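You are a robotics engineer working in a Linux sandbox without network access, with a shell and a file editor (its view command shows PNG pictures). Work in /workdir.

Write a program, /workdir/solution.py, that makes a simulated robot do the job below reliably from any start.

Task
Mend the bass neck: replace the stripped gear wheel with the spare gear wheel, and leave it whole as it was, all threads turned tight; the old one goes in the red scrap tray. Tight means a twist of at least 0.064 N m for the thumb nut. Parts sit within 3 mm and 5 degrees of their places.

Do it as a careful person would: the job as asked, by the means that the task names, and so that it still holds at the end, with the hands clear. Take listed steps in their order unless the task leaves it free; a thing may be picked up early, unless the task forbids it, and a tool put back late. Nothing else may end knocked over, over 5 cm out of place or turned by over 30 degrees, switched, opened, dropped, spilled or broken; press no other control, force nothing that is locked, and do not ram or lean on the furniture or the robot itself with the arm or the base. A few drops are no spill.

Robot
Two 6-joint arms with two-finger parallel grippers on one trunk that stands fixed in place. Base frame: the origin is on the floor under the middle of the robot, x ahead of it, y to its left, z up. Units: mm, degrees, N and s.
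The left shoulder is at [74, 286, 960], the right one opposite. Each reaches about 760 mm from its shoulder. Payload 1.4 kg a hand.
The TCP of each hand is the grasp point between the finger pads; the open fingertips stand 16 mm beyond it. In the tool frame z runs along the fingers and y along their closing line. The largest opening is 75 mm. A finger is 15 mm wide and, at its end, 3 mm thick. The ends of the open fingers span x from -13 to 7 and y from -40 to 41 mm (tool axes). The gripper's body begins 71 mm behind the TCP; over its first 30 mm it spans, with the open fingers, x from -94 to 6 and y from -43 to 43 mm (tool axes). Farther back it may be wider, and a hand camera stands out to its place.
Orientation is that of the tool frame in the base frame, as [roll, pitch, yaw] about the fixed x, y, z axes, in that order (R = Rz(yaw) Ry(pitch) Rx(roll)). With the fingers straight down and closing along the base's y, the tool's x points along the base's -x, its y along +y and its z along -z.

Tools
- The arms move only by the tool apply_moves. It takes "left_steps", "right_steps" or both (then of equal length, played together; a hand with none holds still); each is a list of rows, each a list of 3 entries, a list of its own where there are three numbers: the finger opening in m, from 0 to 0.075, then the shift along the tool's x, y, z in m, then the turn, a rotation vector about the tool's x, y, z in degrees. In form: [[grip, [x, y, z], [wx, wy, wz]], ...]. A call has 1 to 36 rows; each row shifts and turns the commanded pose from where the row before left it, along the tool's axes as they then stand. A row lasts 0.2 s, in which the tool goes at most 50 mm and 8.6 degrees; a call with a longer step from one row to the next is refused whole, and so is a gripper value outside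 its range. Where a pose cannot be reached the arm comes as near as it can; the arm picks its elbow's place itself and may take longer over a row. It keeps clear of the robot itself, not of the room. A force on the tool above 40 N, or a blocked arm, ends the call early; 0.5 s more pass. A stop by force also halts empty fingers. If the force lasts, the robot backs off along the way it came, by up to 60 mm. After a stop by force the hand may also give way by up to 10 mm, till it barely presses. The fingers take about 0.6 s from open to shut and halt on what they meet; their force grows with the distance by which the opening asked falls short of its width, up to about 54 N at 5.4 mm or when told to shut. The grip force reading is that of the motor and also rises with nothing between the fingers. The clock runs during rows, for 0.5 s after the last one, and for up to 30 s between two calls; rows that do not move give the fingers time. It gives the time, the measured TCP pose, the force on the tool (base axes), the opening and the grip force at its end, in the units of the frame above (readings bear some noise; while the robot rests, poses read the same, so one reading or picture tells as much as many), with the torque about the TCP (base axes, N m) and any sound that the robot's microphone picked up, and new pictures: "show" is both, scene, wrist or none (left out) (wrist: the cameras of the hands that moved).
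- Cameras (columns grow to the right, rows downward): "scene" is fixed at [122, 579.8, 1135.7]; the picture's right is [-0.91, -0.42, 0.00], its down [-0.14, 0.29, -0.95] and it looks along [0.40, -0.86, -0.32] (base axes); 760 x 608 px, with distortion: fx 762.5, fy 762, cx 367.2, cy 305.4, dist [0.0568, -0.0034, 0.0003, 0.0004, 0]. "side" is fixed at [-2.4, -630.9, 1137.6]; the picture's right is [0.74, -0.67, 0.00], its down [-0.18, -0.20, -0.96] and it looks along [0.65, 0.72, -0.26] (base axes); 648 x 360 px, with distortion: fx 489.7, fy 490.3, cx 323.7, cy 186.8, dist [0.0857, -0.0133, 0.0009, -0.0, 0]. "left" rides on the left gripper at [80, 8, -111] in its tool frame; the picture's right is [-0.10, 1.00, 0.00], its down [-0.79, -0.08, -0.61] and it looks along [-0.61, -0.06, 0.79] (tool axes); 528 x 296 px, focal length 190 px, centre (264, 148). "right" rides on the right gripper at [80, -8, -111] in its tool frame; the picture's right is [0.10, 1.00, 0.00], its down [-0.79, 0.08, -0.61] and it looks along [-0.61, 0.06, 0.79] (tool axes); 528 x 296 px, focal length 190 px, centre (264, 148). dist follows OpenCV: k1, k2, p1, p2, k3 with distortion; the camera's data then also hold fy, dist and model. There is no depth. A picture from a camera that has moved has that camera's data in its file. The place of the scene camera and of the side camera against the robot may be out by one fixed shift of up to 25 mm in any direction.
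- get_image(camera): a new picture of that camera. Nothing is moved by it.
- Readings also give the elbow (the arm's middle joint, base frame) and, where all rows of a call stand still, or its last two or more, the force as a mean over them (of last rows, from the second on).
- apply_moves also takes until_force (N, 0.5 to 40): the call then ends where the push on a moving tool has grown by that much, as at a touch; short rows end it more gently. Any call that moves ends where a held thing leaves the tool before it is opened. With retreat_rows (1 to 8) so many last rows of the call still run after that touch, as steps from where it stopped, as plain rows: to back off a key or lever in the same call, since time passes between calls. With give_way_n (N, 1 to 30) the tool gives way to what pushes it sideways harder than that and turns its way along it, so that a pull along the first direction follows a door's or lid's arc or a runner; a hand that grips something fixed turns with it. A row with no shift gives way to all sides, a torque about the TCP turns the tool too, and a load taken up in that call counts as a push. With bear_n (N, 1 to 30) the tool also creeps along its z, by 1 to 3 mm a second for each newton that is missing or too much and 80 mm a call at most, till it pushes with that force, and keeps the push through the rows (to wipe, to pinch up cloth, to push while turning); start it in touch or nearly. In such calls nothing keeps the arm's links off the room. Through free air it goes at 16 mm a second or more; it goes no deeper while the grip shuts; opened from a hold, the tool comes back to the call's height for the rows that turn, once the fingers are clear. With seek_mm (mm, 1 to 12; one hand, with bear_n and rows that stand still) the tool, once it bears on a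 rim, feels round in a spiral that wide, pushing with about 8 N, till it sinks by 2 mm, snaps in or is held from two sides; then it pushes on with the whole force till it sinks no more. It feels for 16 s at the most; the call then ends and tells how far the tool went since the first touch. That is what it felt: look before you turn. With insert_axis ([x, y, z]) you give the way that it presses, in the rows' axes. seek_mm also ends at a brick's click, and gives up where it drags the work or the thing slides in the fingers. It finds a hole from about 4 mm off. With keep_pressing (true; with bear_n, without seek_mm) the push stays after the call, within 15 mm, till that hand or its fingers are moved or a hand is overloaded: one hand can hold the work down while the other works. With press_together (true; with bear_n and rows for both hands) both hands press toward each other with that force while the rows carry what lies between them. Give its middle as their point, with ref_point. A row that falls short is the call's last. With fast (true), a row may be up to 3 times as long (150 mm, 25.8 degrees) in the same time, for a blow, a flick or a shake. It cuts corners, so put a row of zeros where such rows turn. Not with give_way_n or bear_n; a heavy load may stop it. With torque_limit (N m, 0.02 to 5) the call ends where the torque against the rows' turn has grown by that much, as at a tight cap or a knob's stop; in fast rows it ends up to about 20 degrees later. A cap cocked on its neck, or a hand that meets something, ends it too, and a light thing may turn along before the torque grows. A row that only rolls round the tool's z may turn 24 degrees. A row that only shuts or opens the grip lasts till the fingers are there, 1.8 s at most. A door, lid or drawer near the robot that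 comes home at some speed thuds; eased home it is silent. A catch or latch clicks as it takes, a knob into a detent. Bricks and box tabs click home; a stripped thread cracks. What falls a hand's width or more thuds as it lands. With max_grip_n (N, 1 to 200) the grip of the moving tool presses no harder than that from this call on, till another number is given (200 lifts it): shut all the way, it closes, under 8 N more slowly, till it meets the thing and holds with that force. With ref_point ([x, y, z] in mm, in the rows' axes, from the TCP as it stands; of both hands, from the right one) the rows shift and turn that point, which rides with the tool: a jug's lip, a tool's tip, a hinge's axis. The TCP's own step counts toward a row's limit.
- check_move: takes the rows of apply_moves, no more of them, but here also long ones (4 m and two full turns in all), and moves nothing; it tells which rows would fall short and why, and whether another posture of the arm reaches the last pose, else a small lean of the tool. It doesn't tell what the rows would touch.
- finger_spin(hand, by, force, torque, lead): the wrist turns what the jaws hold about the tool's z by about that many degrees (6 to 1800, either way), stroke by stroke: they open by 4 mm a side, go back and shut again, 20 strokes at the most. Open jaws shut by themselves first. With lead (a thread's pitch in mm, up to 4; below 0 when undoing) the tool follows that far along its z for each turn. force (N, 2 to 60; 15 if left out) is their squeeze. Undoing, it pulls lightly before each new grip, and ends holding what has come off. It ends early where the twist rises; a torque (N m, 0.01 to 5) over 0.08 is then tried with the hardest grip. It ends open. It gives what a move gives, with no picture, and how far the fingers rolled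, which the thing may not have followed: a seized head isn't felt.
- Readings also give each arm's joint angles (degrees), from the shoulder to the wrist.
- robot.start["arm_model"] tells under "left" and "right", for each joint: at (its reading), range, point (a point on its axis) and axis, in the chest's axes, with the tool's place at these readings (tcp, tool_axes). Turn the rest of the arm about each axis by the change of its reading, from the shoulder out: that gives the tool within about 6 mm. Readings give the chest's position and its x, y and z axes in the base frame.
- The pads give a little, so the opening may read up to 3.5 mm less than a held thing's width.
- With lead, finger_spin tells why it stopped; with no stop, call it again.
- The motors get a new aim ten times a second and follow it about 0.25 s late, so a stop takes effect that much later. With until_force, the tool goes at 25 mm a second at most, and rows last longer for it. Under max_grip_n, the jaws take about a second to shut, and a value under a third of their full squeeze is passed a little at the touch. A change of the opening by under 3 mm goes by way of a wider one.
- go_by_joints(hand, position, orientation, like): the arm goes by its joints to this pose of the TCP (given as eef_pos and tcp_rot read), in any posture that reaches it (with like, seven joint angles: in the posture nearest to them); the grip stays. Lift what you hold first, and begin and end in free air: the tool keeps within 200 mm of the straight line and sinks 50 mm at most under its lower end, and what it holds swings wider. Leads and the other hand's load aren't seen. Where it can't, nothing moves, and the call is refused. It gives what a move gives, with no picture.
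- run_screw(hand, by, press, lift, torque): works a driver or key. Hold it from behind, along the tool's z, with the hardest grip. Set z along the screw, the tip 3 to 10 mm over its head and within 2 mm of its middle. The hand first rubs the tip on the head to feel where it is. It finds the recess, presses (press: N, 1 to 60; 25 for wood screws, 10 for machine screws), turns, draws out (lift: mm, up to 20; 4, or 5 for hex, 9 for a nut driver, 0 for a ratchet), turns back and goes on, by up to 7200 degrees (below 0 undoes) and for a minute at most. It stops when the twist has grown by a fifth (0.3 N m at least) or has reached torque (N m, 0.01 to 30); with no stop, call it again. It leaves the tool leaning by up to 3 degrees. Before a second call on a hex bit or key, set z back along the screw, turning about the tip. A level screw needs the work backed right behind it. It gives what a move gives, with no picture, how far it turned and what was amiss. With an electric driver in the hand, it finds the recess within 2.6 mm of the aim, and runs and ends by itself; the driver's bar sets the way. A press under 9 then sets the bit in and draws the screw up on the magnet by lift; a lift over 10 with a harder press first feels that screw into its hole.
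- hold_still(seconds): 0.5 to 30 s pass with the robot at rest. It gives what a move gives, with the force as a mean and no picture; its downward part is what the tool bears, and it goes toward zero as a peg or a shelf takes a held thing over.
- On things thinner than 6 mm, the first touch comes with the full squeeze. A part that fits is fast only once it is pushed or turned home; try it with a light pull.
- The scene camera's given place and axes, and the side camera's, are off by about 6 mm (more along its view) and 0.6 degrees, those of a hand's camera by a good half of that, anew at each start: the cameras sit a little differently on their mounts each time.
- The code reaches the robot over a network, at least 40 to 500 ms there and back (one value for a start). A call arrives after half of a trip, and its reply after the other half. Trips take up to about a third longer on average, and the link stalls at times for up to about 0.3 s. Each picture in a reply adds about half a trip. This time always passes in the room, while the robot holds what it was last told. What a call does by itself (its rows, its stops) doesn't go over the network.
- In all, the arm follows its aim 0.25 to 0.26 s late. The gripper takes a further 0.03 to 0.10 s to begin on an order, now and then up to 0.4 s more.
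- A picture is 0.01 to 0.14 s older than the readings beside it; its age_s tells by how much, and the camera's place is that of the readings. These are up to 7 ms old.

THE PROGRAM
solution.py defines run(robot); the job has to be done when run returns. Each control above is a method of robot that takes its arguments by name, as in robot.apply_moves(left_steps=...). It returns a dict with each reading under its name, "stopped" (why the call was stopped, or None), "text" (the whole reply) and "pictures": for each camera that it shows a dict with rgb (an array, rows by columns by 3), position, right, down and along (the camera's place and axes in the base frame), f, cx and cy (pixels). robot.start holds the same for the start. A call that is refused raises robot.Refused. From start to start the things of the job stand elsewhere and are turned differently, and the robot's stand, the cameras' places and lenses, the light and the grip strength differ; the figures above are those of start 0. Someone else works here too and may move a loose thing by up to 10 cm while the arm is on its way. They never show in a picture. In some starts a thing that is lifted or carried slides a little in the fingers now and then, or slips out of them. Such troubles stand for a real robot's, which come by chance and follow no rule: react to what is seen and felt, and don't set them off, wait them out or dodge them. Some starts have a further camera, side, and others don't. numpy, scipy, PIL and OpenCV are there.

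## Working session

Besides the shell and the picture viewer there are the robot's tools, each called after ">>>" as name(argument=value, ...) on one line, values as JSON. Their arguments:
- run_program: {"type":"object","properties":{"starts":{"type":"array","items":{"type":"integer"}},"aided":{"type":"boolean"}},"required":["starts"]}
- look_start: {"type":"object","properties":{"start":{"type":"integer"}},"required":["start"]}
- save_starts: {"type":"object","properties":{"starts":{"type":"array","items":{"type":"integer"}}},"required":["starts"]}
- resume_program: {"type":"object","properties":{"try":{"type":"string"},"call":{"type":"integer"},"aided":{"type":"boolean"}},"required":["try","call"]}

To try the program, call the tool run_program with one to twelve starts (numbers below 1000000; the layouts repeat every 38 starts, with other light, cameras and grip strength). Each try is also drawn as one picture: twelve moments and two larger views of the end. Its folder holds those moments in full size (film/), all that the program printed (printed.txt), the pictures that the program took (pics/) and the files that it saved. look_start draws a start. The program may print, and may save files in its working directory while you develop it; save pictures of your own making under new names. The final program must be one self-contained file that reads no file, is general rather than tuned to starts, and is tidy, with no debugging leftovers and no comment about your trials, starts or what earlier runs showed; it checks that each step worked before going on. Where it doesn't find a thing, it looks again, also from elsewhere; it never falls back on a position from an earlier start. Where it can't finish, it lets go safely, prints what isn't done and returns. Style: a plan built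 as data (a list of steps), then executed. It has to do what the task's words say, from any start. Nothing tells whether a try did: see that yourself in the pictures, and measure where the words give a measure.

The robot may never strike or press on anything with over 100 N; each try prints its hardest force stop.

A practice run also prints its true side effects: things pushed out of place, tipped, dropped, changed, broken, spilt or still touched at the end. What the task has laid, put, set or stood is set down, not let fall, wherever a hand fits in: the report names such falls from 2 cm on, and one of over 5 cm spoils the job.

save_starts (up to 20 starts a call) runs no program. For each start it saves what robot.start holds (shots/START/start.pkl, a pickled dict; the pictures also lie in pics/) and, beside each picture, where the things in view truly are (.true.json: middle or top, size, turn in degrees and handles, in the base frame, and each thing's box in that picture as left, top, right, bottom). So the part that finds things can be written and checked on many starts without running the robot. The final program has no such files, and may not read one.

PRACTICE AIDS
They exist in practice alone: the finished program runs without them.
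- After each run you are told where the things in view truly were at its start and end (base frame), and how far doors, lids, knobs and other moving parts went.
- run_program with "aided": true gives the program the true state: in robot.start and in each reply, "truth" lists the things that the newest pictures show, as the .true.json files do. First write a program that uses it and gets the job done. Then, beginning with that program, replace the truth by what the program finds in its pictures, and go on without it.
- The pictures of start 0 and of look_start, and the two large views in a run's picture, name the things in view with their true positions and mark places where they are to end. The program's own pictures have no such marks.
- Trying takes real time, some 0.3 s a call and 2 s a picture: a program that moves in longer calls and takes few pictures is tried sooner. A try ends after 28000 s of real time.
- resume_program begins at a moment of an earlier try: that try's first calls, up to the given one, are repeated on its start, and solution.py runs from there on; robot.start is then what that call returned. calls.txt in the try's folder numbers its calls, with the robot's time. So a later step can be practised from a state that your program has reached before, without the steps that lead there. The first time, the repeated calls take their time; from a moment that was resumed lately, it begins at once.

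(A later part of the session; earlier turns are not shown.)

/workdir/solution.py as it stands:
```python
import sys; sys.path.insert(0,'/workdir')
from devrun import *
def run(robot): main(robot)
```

>>> run_program(starts=[172,173,174,175,176,177,178,179,180,181,182,183], aided=true)

```text
start 172: the program ran to its end; ended at 1021 s after 268 calls; force stops 0; side effects: none; picture: runs/038_start172/film.png
truly, at the start (base frame, mm): brass gear wheel middle [458.0, -115.0, 805.0], turned 135.0 degrees; nylon thrust washer middle [458.0, -115.0, 812.0], turned 135.0 degrees; brass gear wheel middle [496.0, -76.0, 805.0], turned 135.0 degrees; nylon thrust washer middle [496.0, -76.0, 812.0], turned 135.0 degrees; spare gear wheel middle [270.0, -21.0, 744.0], turned -19.0 degrees; nylon thrust washer middle [404.0, -61.0, 812.0], turned 135.0 degrees; brass gear wheel middle [443.0, -23.0, 805.0], turned 135.0 degrees; nylon thrust washer middle [443.0, -23.0, 812.0], turned 135.0 degrees; thumb nut middle [458.0, -115.0, 818.0], turned 135.0 degrees; thumb nut middle [496.0, -76.0, 818.0], turned 135.0 degrees; thumb nut middle [404.0, -61.0, 818.0], turned 135.0 degrees; thumb nut middle [443.0, -23.0, 818.0], turned 135.0 degrees; stripped gear wheel middle [404.0, -61.0, 805.0], turned 135.0 degrees; red scrap tray top [665.0, 52.0, 744.0], turned -13.0 degrees; red pole magnet middle [339.0, 144.0, 752.0], turned -45.0 degrees; blue pole magnet middle [371.0, 113.0, 752.0], turned -45.0 degrees
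truly, at the end (base frame, mm): brass gear wheel middle [457.0, -115.0, 805.0], turned 135.0 degrees; nylon thrust washer middle [457.0, -115.0, 812.0], turned 135.0 degrees; brass gear wheel middle [495.0, -77.0, 805.0], turned 135.0 degrees; nylon thrust washer middle [495.0, -77.0, 812.0], turned 135.0 degrees; spare gear wheel middle [403.0, -62.0, 805.0], turned -115.0 degrees; nylon thrust washer middle [403.0, -62.0, 812.0], turned 135.0 degrees; brass gear wheel middle [441.0, -24.0, 805.0], turned 135.0 degrees; nylon thrust washer middle [441.0, -24.0, 812.0], turned 135.0 degrees; thumb nut middle [457.0, -115.0, 818.0], turned 135.0 degrees; thumb nut middle [495.0, -77.0, 818.0], turned 135.0 degrees; thumb nut middle [403.0, -62.0, 818.0], turned 164.0 degrees; thumb nut middle [442.0, -24.0, 818.0], turned 135.0 degrees; stripped gear wheel middle [664.0, 56.0, 748.0], turned -150.0 degrees; red scrap tray top [665.0, 52.0, 744.0], turned -13.0 degrees; cream pickup cover middle [216.0, 194.0, 748.0], turned -45.0 degrees; red pickup coil middle [223.0, 378.0, 748.0], turned 45.0 degrees
#245 the thumb nut bears a twist of 0.26 N m

start 173: the program ran to its end; ended at 1048 s after 279 calls; force stops 0; side effects: none; picture: runs/038_start173/film.png
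truly, at the start (base frame, mm): brass gear wheel middle [458.0, -115.0, 805.0], turned 135.0 degrees; nylon thrust washer middle [458.0, -115.0, 812.0], turned 135.0 degrees; brass gear wheel middle [496.0, -76.0, 805.0], turned 135.0 degrees; nylon thrust washer middle [496.0, -76.0, 812.0], turned 135.0 degrees; spare gear wheel middle [502.0, 56.0, 744.0], turned -102.0 degrees; nylon thrust washer middle [404.0, -61.0, 812.0], turned 135.0 degrees; brass gear wheel middle [443.0, -23.0, 805.0], turned 135.0 degrees; nylon thrust washer middle [443.0, -23.0, 812.0], turned 135.0 degrees; thumb nut middle [458.0, -115.0, 818.0], turned 135.0 degrees; thumb nut middle [496.0, -76.0, 818.0], turned 135.0 degrees; thumb nut middle [404.0, -61.0, 818.0], turned 135.0 degrees; thumb nut middle [443.0, -23.0, 818.0], turned 135.0 degrees; stripped gear wheel middle [404.0, -61.0, 805.0], turned 135.0 degrees; red scrap tray top [666.0, 45.0, 744.0], turned -9.0 degrees; red pole magnet middle [339.0, 144.0, 752.0], turned -45.0 degrees; blue pole magnet middle [371.0, 113.0, 752.0], turned -45.0 degrees
truly, at the end (base frame, mm): brass gear wheel middle [458.0, -115.0, 805.0], turned 135.0 degrees; nylon thrust washer middle [458.0, -115.0, 812.0], turned 135.0 degrees; brass gear wheel middle [496.0, -77.0, 805.0], turned 135.0 degrees; nylon thrust washer middle [496.0, -77.0, 812.0], turned 135.0 degrees; spare gear wheel middle [405.0, -61.0, 805.0], turned 147.0 degrees; nylon thrust washer middle [405.0, -61.0, 812.0], turned 135.0 degrees; brass gear wheel middle [442.0, -23.0, 805.0], turned 135.0 degrees; nylon thrust washer middle [442.0, -23.0, 812.0], turned 135.0 degrees; thumb nut middle [458.0, -115.0, 818.0], turned 135.0 degrees; thumb nut middle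 [496.0, -76.0, 818.0], turned 135.0 degrees; thumb nut middle [404.0, -61.0, 818.0], turned 163.0 degrees; thumb nut middle [443.0, -23.0, 818.0], turned 135.0 degrees; stripped gear wheel middle [681.0, 43.0, 748.0], turned -97.0 degrees; red scrap tray top [667.0, 45.0, 744.0], turned -9.0 degrees; cream pickup cover middle [216.0, 194.0, 748.0], turned -45.0 degrees; red pickup coil middle [223.0, 378.0, 748.0], turned 45.0 degrees
#258 the thumb nut bears a twist of 0.32 N m

start 174: the program ran to its end; ended at 1031 s after 266 calls; force stops 0; side effects: none; picture: runs/038_start174/film.png
truly, at the start (base frame, mm): brass gear wheel middle [458.0, -115.0, 805.0], turned 135.0 degrees; nylon thrust washer middle [458.0, -115.0, 812.0], turned 135.0 degrees; brass gear wheel middle [496.0, -76.0, 805.0], turned 135.0 degrees; nylon thrust washer middle [496.0, -76.0, 812.0], turned 135.0 degrees; spare gear wheel middle [327.0, 50.0, 744.0], turned 160.0 degrees; nylon thrust washer middle [404.0, -61.0, 812.0], turned 135.0 degrees; brass gear wheel middle [443.0, -23.0, 805.0], turned 135.0 degrees; nylon thrust washer middle [443.0, -23.0, 812.0], turned 135.0 degrees; thumb nut middle [458.0, -115.0, 818.0], turned 135.0 degrees; thumb nut middle [496.0, -76.0, 818.0], turned 135.0 degrees; thumb nut middle [404.0, -61.0, 818.0], turned 135.0 degrees; thumb nut middle [443.0, -23.0, 818.0], turned 135.0 degrees; stripped gear wheel middle [404.0, -61.0, 805.0], turned 135.0 degrees; red scrap tray top [610.0, 137.0, 744.0], turned -72.0 degrees; red pole magnet middle [339.0, 144.0, 752.0], turned -45.0 degrees; blue pole magnet middle [371.0, 113.0, 752.0], turned -45.0 degrees
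truly, at the end (base frame, mm): brass gear wheel middle [458.0, -115.0, 805.0], turned 135.0 degrees; nylon thrust washer middle [458.0, -115.0, 812.0], turned 135.0 degrees; brass gear wheel middle [496.0, -77.0, 805.0], turned 135.0 degrees; nylon thrust washer middle [496.0, -77.0, 812.0], turned 135.0 degrees; spare gear wheel middle [404.0, -61.0, 805.0], turned 47.0 degrees; nylon thrust washer middle [404.0, -61.0, 812.0], turned 136.0 degrees; brass gear wheel middle [442.0, -23.0, 805.0], turned 135.0 degrees; nylon thrust washer middle [442.0, -23.0, 812.0], turned 135.0 degrees; thumb nut middle [458.0, -115.0, 818.0], turned 135.0 degrees; thumb nut middle [496.0, -77.0, 818.0], turned 135.0 degrees; thumb nut middle [404.0, -61.0, 818.0], turned 159.0 degrees; thumb nut middle [442.0, -23.0, 818.0], turned 135.0 degrees; stripped gear wheel middle [615.0, 137.0, 748.0], turned -42.0 degrees; red scrap tray top [610.0, 137.0, 744.0], turned -72.0 degrees; red pickup coil middle [223.0, 378.0, 748.0], turned 45.0 degrees; cream pickup cover middle [216.0, 194.0, 748.0], turned -45.0 degrees
#244 the thumb nut bears a twist of 0.29 N m

start 175: the program ran to its end; ended at 1020 s after 282 calls; force stops 0; side effects: none; picture: runs/038_start175/film.png
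truly, at the start (base frame, mm): brass gear wheel middle [458.0, -114.0, 805.0], turned 135.0 degrees; nylon thrust washer middle [458.0, -114.0, 812.0], turned 135.0 degrees; brass gear wheel middle [496.0, -76.0, 805.0], turned 135.0 degrees; nylon thrust washer middle [496.0, -76.0, 812.0], turned 135.0 degrees; spare gear wheel middle [315.0, 5.0, 744.0], turned 48.0 degrees; nylon thrust washer middle [404.0, -61.0, 812.0], turned 135.0 degrees; brass gear wheel middle [443.0, -23.0, 805.0], turned 135.0 degrees; nylon thrust washer middle [443.0, -23.0, 812.0], turned 135.0 degrees; thumb nut middle [458.0, -114.0, 818.0], turned 135.0 degrees; thumb nut middle [496.0, -76.0, 818.0], turned 135.0 degrees; thumb nut middle [404.0, -61.0, 818.0], turned 135.0 degrees; thumb nut middle [443.0, -23.0, 818.0], turned 135.0 degrees; stripped gear wheel middle [404.0, -61.0, 805.0], turned 135.0 degrees; red scrap tray top [646.0, 132.0, 744.0], turned -45.0 degrees; red pole magnet middle [339.0, 144.0, 752.0], turned -45.0 degrees; blue pole magnet middle [371.0, 113.0, 752.0], turned -45.0 degrees
truly, at the end (base frame, mm): brass gear wheel middle [458.0, -114.0, 805.0], turned 135.0 degrees; nylon thrust washer middle [458.0, -114.0, 812.0], turned 135.0 degrees; brass gear wheel middle [496.0, -76.0, 805.0], turned 135.0 degrees; nylon thrust washer middle [496.0, -76.0, 812.0], turned 135.0 degrees; spare gear wheel middle [405.0, -61.0, 805.0], turned -105.0 degrees; nylon thrust washer middle [405.0, -61.0, 812.0], turned -74.0 degrees; brass gear wheel middle [442.0, -23.0, 805.0], turned 135.0 degrees; nylon thrust washer middle [442.0, -23.0, 812.0], turned 135.0 degrees; thumb nut middle [458.0, -114.0, 818.0], turned 135.0 degrees; thumb nut middle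 [496.0, -76.0, 818.0], turned 135.0 degrees; thumb nut middle [404.0, -61.0, 818.0], turned 158.0 degrees; thumb nut middle [443.0, -22.0, 818.0], turned 135.0 degrees; stripped gear wheel middle [651.0, 138.0, 748.0], turned -52.0 degrees; red scrap tray top [646.0, 132.0, 744.0], turned -45.0 degrees; red pickup coil middle [223.0, 378.0, 748.0], turned 45.0 degrees; cream pickup cover middle [216.0, 194.0, 748.0], turned -45.0 degrees
#257 the thumb nut bears a twist of 0.34 N m

start 176: the program ran to its end; ended at 1011 s after 262 calls; force stops 0; side effects: none; picture: runs/038_start176/film.png
truly, at the start (base frame, mm): brass gear wheel middle [458.0, -114.0, 805.0], turned 135.0 degrees; nylon thrust washer middle [458.0, -114.0, 812.0], turned 135.0 degrees; brass gear wheel middle [496.0, -76.0, 805.0], turned 135.0 degrees; nylon thrust washer middle [496.0, -76.0, 812.0], turned 135.0 degrees; spare gear wheel middle [298.0, 34.0, 744.0], turned -58.0 degrees; nylon thrust washer middle [404.0, -61.0, 812.0], turned 135.0 degrees; brass gear wheel middle [443.0, -23.0, 805.0], turned 135.0 degrees; nylon thrust washer middle [443.0, -23.0, 812.0], turned 135.0 degrees; thumb nut middle [458.0, -114.0, 818.0], turned 135.0 degrees; thumb nut middle [496.0, -76.0, 818.0], turned 135.0 degrees; thumb nut middle [404.0, -61.0, 818.0], turned 135.0 degrees; thumb nut middle [443.0, -23.0, 818.0], turned 135.0 degrees; stripped gear wheel middle [404.0, -61.0, 805.0], turned 135.0 degrees; red scrap tray top [602.0, 117.0, 744.0], turned -22.0 degrees; red pole magnet middle [339.0, 144.0, 752.0], turned -45.0 degrees; blue pole magnet middle [371.0, 113.0, 752.0], turned -45.0 degrees
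truly, at the end (base frame, mm): brass gear wheel middle [458.0, -115.0, 805.0], turned 135.0 degrees; nylon thrust washer middle [458.0, -115.0, 812.0], turned 135.0 degrees; brass gear wheel middle [496.0, -77.0, 805.0], turned 135.0 degrees; nylon thrust washer middle [496.0, -77.0, 812.0], turned 135.0 degrees; spare gear wheel middle [404.0, -61.0, 805.0], turned -150.0 degrees; nylon thrust washer middle [404.0, -61.0, 812.0], turned 119.0 degrees; brass gear wheel middle [442.0, -24.0, 805.0], turned 135.0 degrees; nylon thrust washer middle [442.0, -23.0, 812.0], turned 135.0 degrees; thumb nut middle [457.0, -115.0, 818.0], turned 135.0 degrees; thumb nut middle [496.0, -77.0, 818.0], turned 135.0 degrees; thumb nut middle [404.0, -61.0, 818.0], turned 159.0 degrees; thumb nut middle [442.0, -23.0, 818.0], turned 135.0 degrees; stripped gear wheel middle [607.0, 117.0, 748.0], turned -53.0 degrees; red scrap tray top [602.0, 117.0, 744.0], turned -22.0 degrees; red pickup coil middle [223.0, 378.0, 748.0], turned 45.0 degrees; cream pickup cover middle [216.0, 194.0, 748.0], turned -45.0 degrees
#240 the thumb nut bears a twist of 0.34 N m

start 177: the program ran to its end; ended at 1106 s after 286 calls; force stops 0; side effects: none; picture: runs/038_start177/film.png
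truly, at the start (base frame, mm): brass gear wheel middle [458.0, -115.0, 805.0], turned 135.0 degrees; nylon thrust washer middle [458.0, -115.0, 812.0], turned 135.0 degrees; brass gear wheel middle [496.0, -76.0, 805.0], turned 135.0 degrees; nylon thrust washer middle [496.0, -76.0, 812.0], turned 135.0 degrees; spare gear wheel middle [222.0, 32.0, 744.0], turned -109.0 degrees; nylon thrust washer middle [404.0, -61.0, 812.0], turned 135.0 degrees; brass gear wheel middle [443.0, -23.0, 805.0], turned 135.0 degrees; nylon thrust washer middle [443.0, -23.0, 812.0], turned 135.0 degrees; thumb nut middle [458.0, -115.0, 818.0], turned 135.0 degrees; thumb nut middle [496.0, -76.0, 818.0], turned 135.0 degrees; thumb nut middle [404.0, -61.0, 818.0], turned 135.0 degrees; thumb nut middle [443.0, -23.0, 818.0], turned 135.0 degrees; stripped gear wheel middle [404.0, -61.0, 805.0], turned 135.0 degrees; red scrap tray top [540.0, 88.0, 744.0], turned -50.0 degrees; red pole magnet middle [339.0, 144.0, 752.0], turned -45.0 degrees; blue pole magnet middle [371.0, 113.0, 752.0], turned -45.0 degrees
truly, at the end (base frame, mm): brass gear wheel middle [458.0, -115.0, 805.0], turned 135.0 degrees; nylon thrust washer middle [458.0, -115.0, 812.0], turned 135.0 degrees; brass gear wheel middle [496.0, -77.0, 805.0], turned 135.0 degrees; nylon thrust washer middle [496.0, -77.0, 812.0], turned 135.0 degrees; spare gear wheel middle [404.0, -61.0, 805.0], turned 148.0 degrees; nylon thrust washer middle [404.0, -61.0, 812.0], turned 117.0 degrees; brass gear wheel middle [442.0, -23.0, 805.0], turned 135.0 degrees; nylon thrust washer middle [442.0, -23.0, 812.0], turned 135.0 degrees; thumb nut middle [458.0, -115.0, 818.0], turned 135.0 degrees; thumb nut middle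 [496.0, -77.0, 818.0], turned 135.0 degrees; thumb nut middle [404.0, -61.0, 818.0], turned 169.0 degrees; thumb nut middle [442.0, -23.0, 818.0], turned 135.0 degrees; stripped gear wheel middle [544.0, 87.0, 748.0], turned -94.0 degrees; red scrap tray top [540.0, 88.0, 744.0], turned -50.0 degrees; red pickup coil middle [223.0, 378.0, 748.0], turned 45.0 degrees; cream pickup cover middle [216.0, 194.0, 748.0], turned -45.0 degrees
#264 the thumb nut bears a twist of 0.20 N m

start 178: the program ran to its end; ended at 964 s after 262 calls; force stops 0; side effects: none; picture: runs/038_start178/film.png
truly, at the start (base frame, mm): brass gear wheel middle [458.0, -114.0, 805.0], turned 135.0 degrees; nylon thrust washer middle [458.0, -114.0, 812.0], turned 135.0 degrees; brass gear wheel middle [496.0, -76.0, 805.0], turned 135.0 degrees; nylon thrust washer middle [496.0, -76.0, 812.0], turned 135.0 degrees; spare gear wheel middle [288.0, 10.0, 744.0], turned -49.0 degrees; nylon thrust washer middle [404.0, -61.0, 812.0], turned 135.0 degrees; brass gear wheel middle [443.0, -23.0, 805.0], turned 135.0 degrees; nylon thrust washer middle [443.0, -23.0, 812.0], turned 135.0 degrees; thumb nut middle [458.0, -114.0, 818.0], turned 135.0 degrees; thumb nut middle [496.0, -76.0, 818.0], turned 135.0 degrees; thumb nut middle [404.0, -61.0, 818.0], turned 135.0 degrees; thumb nut middle [443.0, -23.0, 818.0], turned 135.0 degrees; stripped gear wheel middle [404.0, -61.0, 805.0], turned 135.0 degrees; red scrap tray top [644.0, 88.0, 744.0], turned -22.0 degrees; red pole magnet middle [339.0, 144.0, 752.0], turned -45.0 degrees; blue pole magnet middle [371.0, 113.0, 752.0], turned -45.0 degrees
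truly, at the end (base frame, mm): brass gear wheel middle [458.0, -115.0, 805.0], turned 135.0 degrees; nylon thrust washer middle [458.0, -115.0, 812.0], turned 135.0 degrees; brass gear wheel middle [496.0, -77.0, 805.0], turned 135.0 degrees; nylon thrust washer middle [496.0, -76.0, 812.0], turned 135.0 degrees; spare gear wheel middle [404.0, -61.0, 805.0], turned -152.0 degrees; nylon thrust washer middle [404.0, -61.0, 812.0], turned -93.0 degrees; brass gear wheel middle [442.0, -23.0, 805.0], turned 135.0 degrees; nylon thrust washer middle [442.0, -23.0, 812.0], turned 135.0 degrees; thumb nut middle [458.0, -115.0, 818.0], turned 135.0 degrees; thumb nut middle [496.0, -77.0, 818.0], turned 135.0 degrees; thumb nut middle [404.0, -61.0, 818.0], turned 161.0 degrees; thumb nut middle [442.0, -23.0, 818.0], turned 135.0 degrees; stripped gear wheel middle [653.0, 86.0, 748.0], turned -74.0 degrees; red scrap tray top [644.0, 88.0, 744.0], turned -22.0 degrees; red pickup coil middle [223.0, 378.0, 748.0], turned 45.0 degrees; cream pickup cover middle [216.0, 194.0, 748.0], turned -45.0 degrees
#240 the thumb nut bears a twist of 0.32 N m

start 179: the program ran to its end; ended at 993 s after 272 calls; force stops 0; side effects: none; picture: runs/038_start179/film.png
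truly, at the start (base frame, mm): brass gear wheel middle [458.0, -114.0, 805.0], turned 135.0 degrees; nylon thrust washer middle [458.0, -114.0, 812.0], turned 135.0 degrees; brass gear wheel middle [496.0, -76.0, 805.0], turned 135.0 degrees; nylon thrust washer middle [496.0, -76.0, 812.0], turned 135.0 degrees; spare gear wheel middle [274.0, 51.0, 744.0], turned 84.0 degrees; nylon thrust washer middle [404.0, -61.0, 812.0], turned 135.0 degrees; brass gear wheel middle [443.0, -23.0, 805.0], turned 135.0 degrees; nylon thrust washer middle [443.0, -23.0, 812.0], turned 135.0 degrees; thumb nut middle [458.0, -114.0, 818.0], turned 135.0 degrees; thumb nut middle [496.0, -76.0, 818.0], turned 135.0 degrees; thumb nut middle [404.0, -61.0, 818.0], turned 135.0 degrees; thumb nut middle [443.0, -23.0, 818.0], turned 135.0 degrees; stripped gear wheel middle [404.0, -61.0, 805.0], turned 135.0 degrees; red scrap tray top [595.0, 114.0, 744.0], turned -28.0 degrees; red pole magnet middle [339.0, 144.0, 752.0], turned -45.0 degrees; blue pole magnet middle [371.0, 113.0, 752.0], turned -45.0 degrees
truly, at the end (base frame, mm): brass gear wheel middle [458.0, -115.0, 805.0], turned 135.0 degrees; nylon thrust washer middle [458.0, -115.0, 812.0], turned 135.0 degrees; brass gear wheel middle [496.0, -77.0, 805.0], turned 135.0 degrees; nylon thrust washer middle [496.0, -77.0, 812.0], turned 135.0 degrees; spare gear wheel middle [404.0, -61.0, 805.0], turned -19.0 degrees; nylon thrust washer middle [404.0, -61.0, 812.0], turned 135.0 degrees; brass gear wheel middle [443.0, -23.0, 805.0], turned 135.0 degrees; nylon thrust washer middle [443.0, -23.0, 812.0], turned 135.0 degrees; thumb nut middle [458.0, -115.0, 818.0], turned 135.0 degrees; thumb nut middle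 [496.0, -77.0, 818.0], turned 135.0 degrees; thumb nut middle [404.0, -61.0, 818.0], turned 174.0 degrees; thumb nut middle [443.0, -23.0, 818.0], turned 135.0 degrees; stripped gear wheel middle [601.0, 109.0, 748.0], turned -79.0 degrees; red scrap tray top [595.0, 114.0, 744.0], turned -28.0 degrees; cream pickup cover middle [216.0, 194.0, 748.0], turned -45.0 degrees; red pickup coil middle [223.0, 378.0, 748.0], turned 45.0 degrees
#244 the thumb nut bears a twist of 0.25 N m

start 180: the program ran to its end; ended at 1003 s after 265 calls; force stops 0; side effects: none; picture: runs/038_start180/film.png
truly, at the start (base frame, mm): brass gear wheel middle [494.0, -150.0, 805.0], turned 135.0 degrees; nylon thrust washer middle [494.0, -150.0, 812.0], turned 135.0 degrees; brass gear wheel middle [532.0, -112.0, 805.0], turned 135.0 degrees; nylon thrust washer middle [532.0, -112.0, 812.0], turned 135.0 degrees; spare gear wheel middle [294.0, -46.0, 744.0], turned 95.0 degrees; nylon thrust washer middle [440.0, -96.0, 812.0], turned 135.0 degrees; brass gear wheel middle [478.0, -58.0, 805.0], turned 135.0 degrees; nylon thrust washer middle [478.0, -58.0, 812.0], turned 135.0 degrees; thumb nut middle [494.0, -150.0, 818.0], turned 135.0 degrees; thumb nut middle [532.0, -112.0, 818.0], turned 135.0 degrees; thumb nut middle [440.0, -96.0, 818.0], turned 135.0 degrees; thumb nut middle [478.0, -58.0, 818.0], turned 135.0 degrees; stripped gear wheel middle [440.0, -96.0, 805.0], turned 135.0 degrees; red scrap tray top [632.0, 6.0, 744.0], turned -37.0 degrees; cream pickup cover middle [251.0, 159.0, 748.0], turned -45.0 degrees; red pole magnet middle [375.0, 109.0, 752.0], turned -45.0 degrees
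truly, at the end (base frame, mm): brass gear wheel middle [493.0, -150.0, 805.0], turned 135.0 degrees; nylon thrust washer middle [493.0, -150.0, 812.0], turned 135.0 degrees; brass gear wheel middle [531.0, -112.0, 805.0], turned 135.0 degrees; nylon thrust washer middle [531.0, -112.0, 812.0], turned 135.0 degrees; spare gear wheel middle [439.0, -96.0, 805.0], turned 8.0 degrees; nylon thrust washer middle [439.0, -97.0, 812.0], turned 135.0 degrees; brass gear wheel middle [478.0, -58.0, 805.0], turned 135.0 degrees; nylon thrust washer middle [478.0, -58.0, 812.0], turned 135.0 degrees; thumb nut middle [493.0, -150.0, 818.0], turned 135.0 degrees; thumb nut middle [531.0, -112.0, 818.0], turned 135.0 degrees; thumb nut middle [439.0, -97.0, 818.0], turned 154.0 degrees; thumb nut middle [478.0, -58.0, 818.0], turned 135.0 degrees; stripped gear wheel middle [635.0, 1.0, 748.0], turned -144.0 degrees; red scrap tray top [632.0, 6.0, 744.0], turned -37.0 degrees; red pickup coil middle [258.0, 343.0, 748.0], turned 45.0 degrees; black pickup cover middle [159.0, 251.0, 748.0], turned -45.0 degrees
#244 the thumb nut bears a twist of 0.35 N m

start 181: the program ran to its end; ended at 1002 s after 266 calls; force stops 0; side effects: none; picture: runs/038_start181/film.png
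truly, at the start (base frame, mm): brass gear wheel middle [458.0, -115.0, 805.0], turned 135.0 degrees; nylon thrust washer middle [458.0, -115.0, 812.0], turned 135.0 degrees; brass gear wheel middle [496.0, -76.0, 805.0], turned 135.0 degrees; nylon thrust washer middle [496.0, -76.0, 812.0], turned 135.0 degrees; spare gear wheel middle [304.0, 30.0, 744.0], turned -112.0 degrees; nylon thrust washer middle [404.0, -61.0, 812.0], turned 135.0 degrees; brass gear wheel middle [443.0, -23.0, 805.0], turned 135.0 degrees; nylon thrust washer middle [443.0, -23.0, 812.0], turned 135.0 degrees; thumb nut middle [458.0, -115.0, 818.0], turned 135.0 degrees; thumb nut middle [496.0, -76.0, 818.0], turned 135.0 degrees; thumb nut middle [404.0, -61.0, 818.0], turned 135.0 degrees; thumb nut middle [443.0, -23.0, 818.0], turned 135.0 degrees; stripped gear wheel middle [404.0, -61.0, 805.0], turned 135.0 degrees; red scrap tray top [540.0, 92.0, 744.0], turned -12.0 degrees; red pole magnet middle [339.0, 144.0, 752.0], turned -45.0 degrees; blue pole magnet middle [371.0, 113.0, 752.0], turned -45.0 degrees
truly, at the end (base frame, mm): brass gear wheel middle [458.0, -115.0, 805.0], turned 135.0 degrees; nylon thrust washer middle [458.0, -115.0, 812.0], turned 135.0 degrees; brass gear wheel middle [496.0, -77.0, 805.0], turned 135.0 degrees; nylon thrust washer middle [496.0, -77.0, 812.0], turned 135.0 degrees; spare gear wheel middle [404.0, -61.0, 805.0], turned 155.0 degrees; nylon thrust washer middle [404.0, -61.0, 812.0], turned 133.0 degrees; brass gear wheel middle [443.0, -23.0, 805.0], turned 135.0 degrees; nylon thrust washer middle [443.0, -23.0, 812.0], turned 135.0 degrees; thumb nut middle [458.0, -115.0, 818.0], turned 135.0 degrees; thumb nut middle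 [496.0, -77.0, 818.0], turned 135.0 degrees; thumb nut middle [404.0, -61.0, 818.0], turned 151.0 degrees; thumb nut middle [442.0, -23.0, 818.0], turned 135.0 degrees; stripped gear wheel middle [546.0, 89.0, 748.0], turned -133.0 degrees; red scrap tray top [540.0, 92.0, 744.0], turned -12.0 degrees; red pickup coil middle [223.0, 378.0, 748.0], turned 45.0 degrees; cream pickup cover middle [216.0, 194.0, 748.0], turned -45.0 degrees
#241 the thumb nut bears a twist of 0.23 N m

start 182: the program ran to its end; ended at 1103 s after 288 calls; force stops 0; side effects: none; picture: runs/038_start182/film.png
truly, at the start (base frame, mm): brass gear wheel middle [458.0, -115.0, 805.0], turned 135.0 degrees; nylon thrust washer middle [458.0, -115.0, 812.0], turned 135.0 degrees; brass gear wheel middle [496.0, -76.0, 805.0], turned 135.0 degrees; nylon thrust washer middle [496.0, -76.0, 812.0], turned 135.0 degrees; spare gear wheel middle [252.0, 121.0, 744.0], turned -60.0 degrees; nylon thrust washer middle [404.0, -61.0, 812.0], turned 135.0 degrees; brass gear wheel middle [443.0, -23.0, 805.0], turned 135.0 degrees; nylon thrust washer middle [443.0, -23.0, 812.0], turned 135.0 degrees; thumb nut middle [458.0, -115.0, 818.0], turned 135.0 degrees; thumb nut middle [496.0, -76.0, 818.0], turned 135.0 degrees; thumb nut middle [404.0, -61.0, 818.0], turned 135.0 degrees; thumb nut middle [443.0, -23.0, 818.0], turned 135.0 degrees; stripped gear wheel middle [404.0, -61.0, 805.0], turned 135.0 degrees; red scrap tray top [618.0, 87.0, 744.0], turned -71.0 degrees; red pole magnet middle [339.0, 144.0, 752.0], turned -45.0 degrees; blue pole magnet middle [371.0, 113.0, 752.0], turned -45.0 degrees
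truly, at the end (base frame, mm): brass gear wheel middle [457.0, -116.0, 805.0], turned 135.0 degrees; nylon thrust washer middle [457.0, -115.0, 812.0], turned 135.0 degrees; brass gear wheel middle [495.0, -77.0, 805.0], turned 135.0 degrees; nylon thrust washer middle [495.0, -77.0, 812.0], turned 135.0 degrees; spare gear wheel middle [404.0, -62.0, 805.0], turned -151.0 degrees; nylon thrust washer middle [404.0, -62.0, 812.0], turned -91.0 degrees; brass gear wheel middle [442.0, -24.0, 805.0], turned 135.0 degrees; nylon thrust washer middle [442.0, -24.0, 812.0], turned 135.0 degrees; thumb nut middle [457.0, -115.0, 818.0], turned 135.0 degrees; thumb nut middle [495.0, -77.0, 818.0], turned 135.0 degrees; thumb nut middle [403.0, -62.0, 818.0], turned 164.0 degrees; thumb nut middle [441.0, -24.0, 818.0], turned 135.0 degrees; stripped gear wheel middle [632.0, 84.0, 748.0], turned -81.0 degrees; red scrap tray top [618.0, 87.0, 744.0], turned -71.0 degrees; red pickup coil middle [223.0, 378.0, 748.0], turned 45.0 degrees; cream pickup cover middle [216.0, 194.0, 748.0], turned -45.0 degrees
#265 the thumb nut bears a twist of 0.28 N m

start 183: the program ran to its end; ended at 1023 s after 276 calls; force stops 0; side effects: none; picture: runs/038_start183/film.png
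truly, at the start (base frame, mm): brass gear wheel middle [494.0, -150.0, 805.0], turned 135.0 degrees; nylon thrust washer middle [494.0, -150.0, 812.0], turned 135.0 degrees; brass gear wheel middle [532.0, -112.0, 805.0], turned 135.0 degrees; nylon thrust washer middle [532.0, -112.0, 812.0], turned 135.0 degrees; spare gear wheel middle [332.0, -65.0, 744.0], turned -160.0 degrees; nylon thrust washer middle [440.0, -96.0, 812.0], turned 135.0 degrees; brass gear wheel middle [478.0, -58.0, 805.0], turned 135.0 degrees; nylon thrust washer middle [478.0, -58.0, 812.0], turned 135.0 degrees; thumb nut middle [494.0, -150.0, 818.0], turned 135.0 degrees; thumb nut middle [532.0, -112.0, 818.0], turned 135.0 degrees; thumb nut middle [440.0, -96.0, 818.0], turned 135.0 degrees; thumb nut middle [478.0, -58.0, 818.0], turned 135.0 degrees; stripped gear wheel middle [440.0, -96.0, 805.0], turned 135.0 degrees; red scrap tray top [614.0, 106.0, 744.0], turned -69.0 degrees; cream pickup cover middle [251.0, 159.0, 748.0], turned -45.0 degrees; red pole magnet middle [375.0, 109.0, 752.0], turned -45.0 degrees
truly, at the end (base frame, mm): brass gear wheel middle [493.0, -151.0, 805.0], turned 135.0 degrees; nylon thrust washer middle [493.0, -150.0, 812.0], turned 136.0 degrees; brass gear wheel middle [531.0, -112.0, 805.0], turned 135.0 degrees; nylon thrust washer middle [531.0, -112.0, 812.0], turned 136.0 degrees; spare gear wheel middle [439.0, -97.0, 805.0], turned 96.0 degrees; nylon thrust washer middle [439.0, -97.0, 812.0], turned 127.0 degrees; brass gear wheel middle [478.0, -59.0, 805.0], turned 135.0 degrees; nylon thrust washer middle [478.0, -59.0, 812.0], turned 136.0 degrees; thumb nut middle [493.0, -150.0, 818.0], turned 135.0 degrees; thumb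 nut middle [531.0, -112.0, 818.0], turned 135.0 degrees; thumb nut middle [439.0, -97.0, 818.0], turned 158.0 degrees; thumb nut middle [478.0, -59.0, 818.0], turned 135.0 degrees; stripped gear wheel middle [626.0, 106.0, 748.0], turned -23.0 degrees; red scrap tray top [614.0, 106.0, 744.0], turned -69.0 degrees; black pickup cover middle [159.0, 251.0, 748.0], turned -45.0 degrees; red pickup coil middle [258.0, 343.0, 748.0], turned 45.0 degrees
#255 the thumb nut bears a twist of 0.28 N m
```

```bash
cd /workdir && ls && cat build.sh && ./build.sh && wc -l solution.py && diff solution.py cand_v6.py && echo same
```

```text
__pycache__
build.sh
cand_v5.py
cand_v6.py
dev.py
devrun.py
exp1.py
exp10.py
exp11.py
exp2.py
exp3.py
exp4.py
exp5.py
exp6.py
exp7.py
exp8.py
exp9.py
fing.pkl
fing.py
fing2.py
fit4.pkl
good_v1.py
good_v2.py
good_v3.py
jj.py
kin.py
lib0.py
m.png
mont.py
old
peek.py
pics
runs
shots
solution.py
src
start0
stub.py
survey.py
t1.py
t10.py
t11.py
t12.py
t13.py
t14.py
t15.py
t16.py
t17.py
t18.py
t19.py
t2.py
t20.py
t21.py
t22.py
t23.py
t24.py
t25.py
t26.py
t27.py
t28.py
t29.py
t3.py
t30.py
t31.py
t32.py
t33.py
t34.py
t35.py
t36.py
t37.py
t38.py
t39.py
t4.py
t40.py
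t41.py
t5.py
t6.py
t7.py
t8.py
t9.py
tmp
tr.sh
vis0.py
#!/bin/bash
cat src/a_base.py src/b_arm.py src/c_head.py src/d_mat.py src/e_job.py > solution.py
python3 -m pyflakes solution.py 2>/dev/null; python3 -c "import solution"; wc -l solution.py
1645 solution.py
1645 solution.py
same
```

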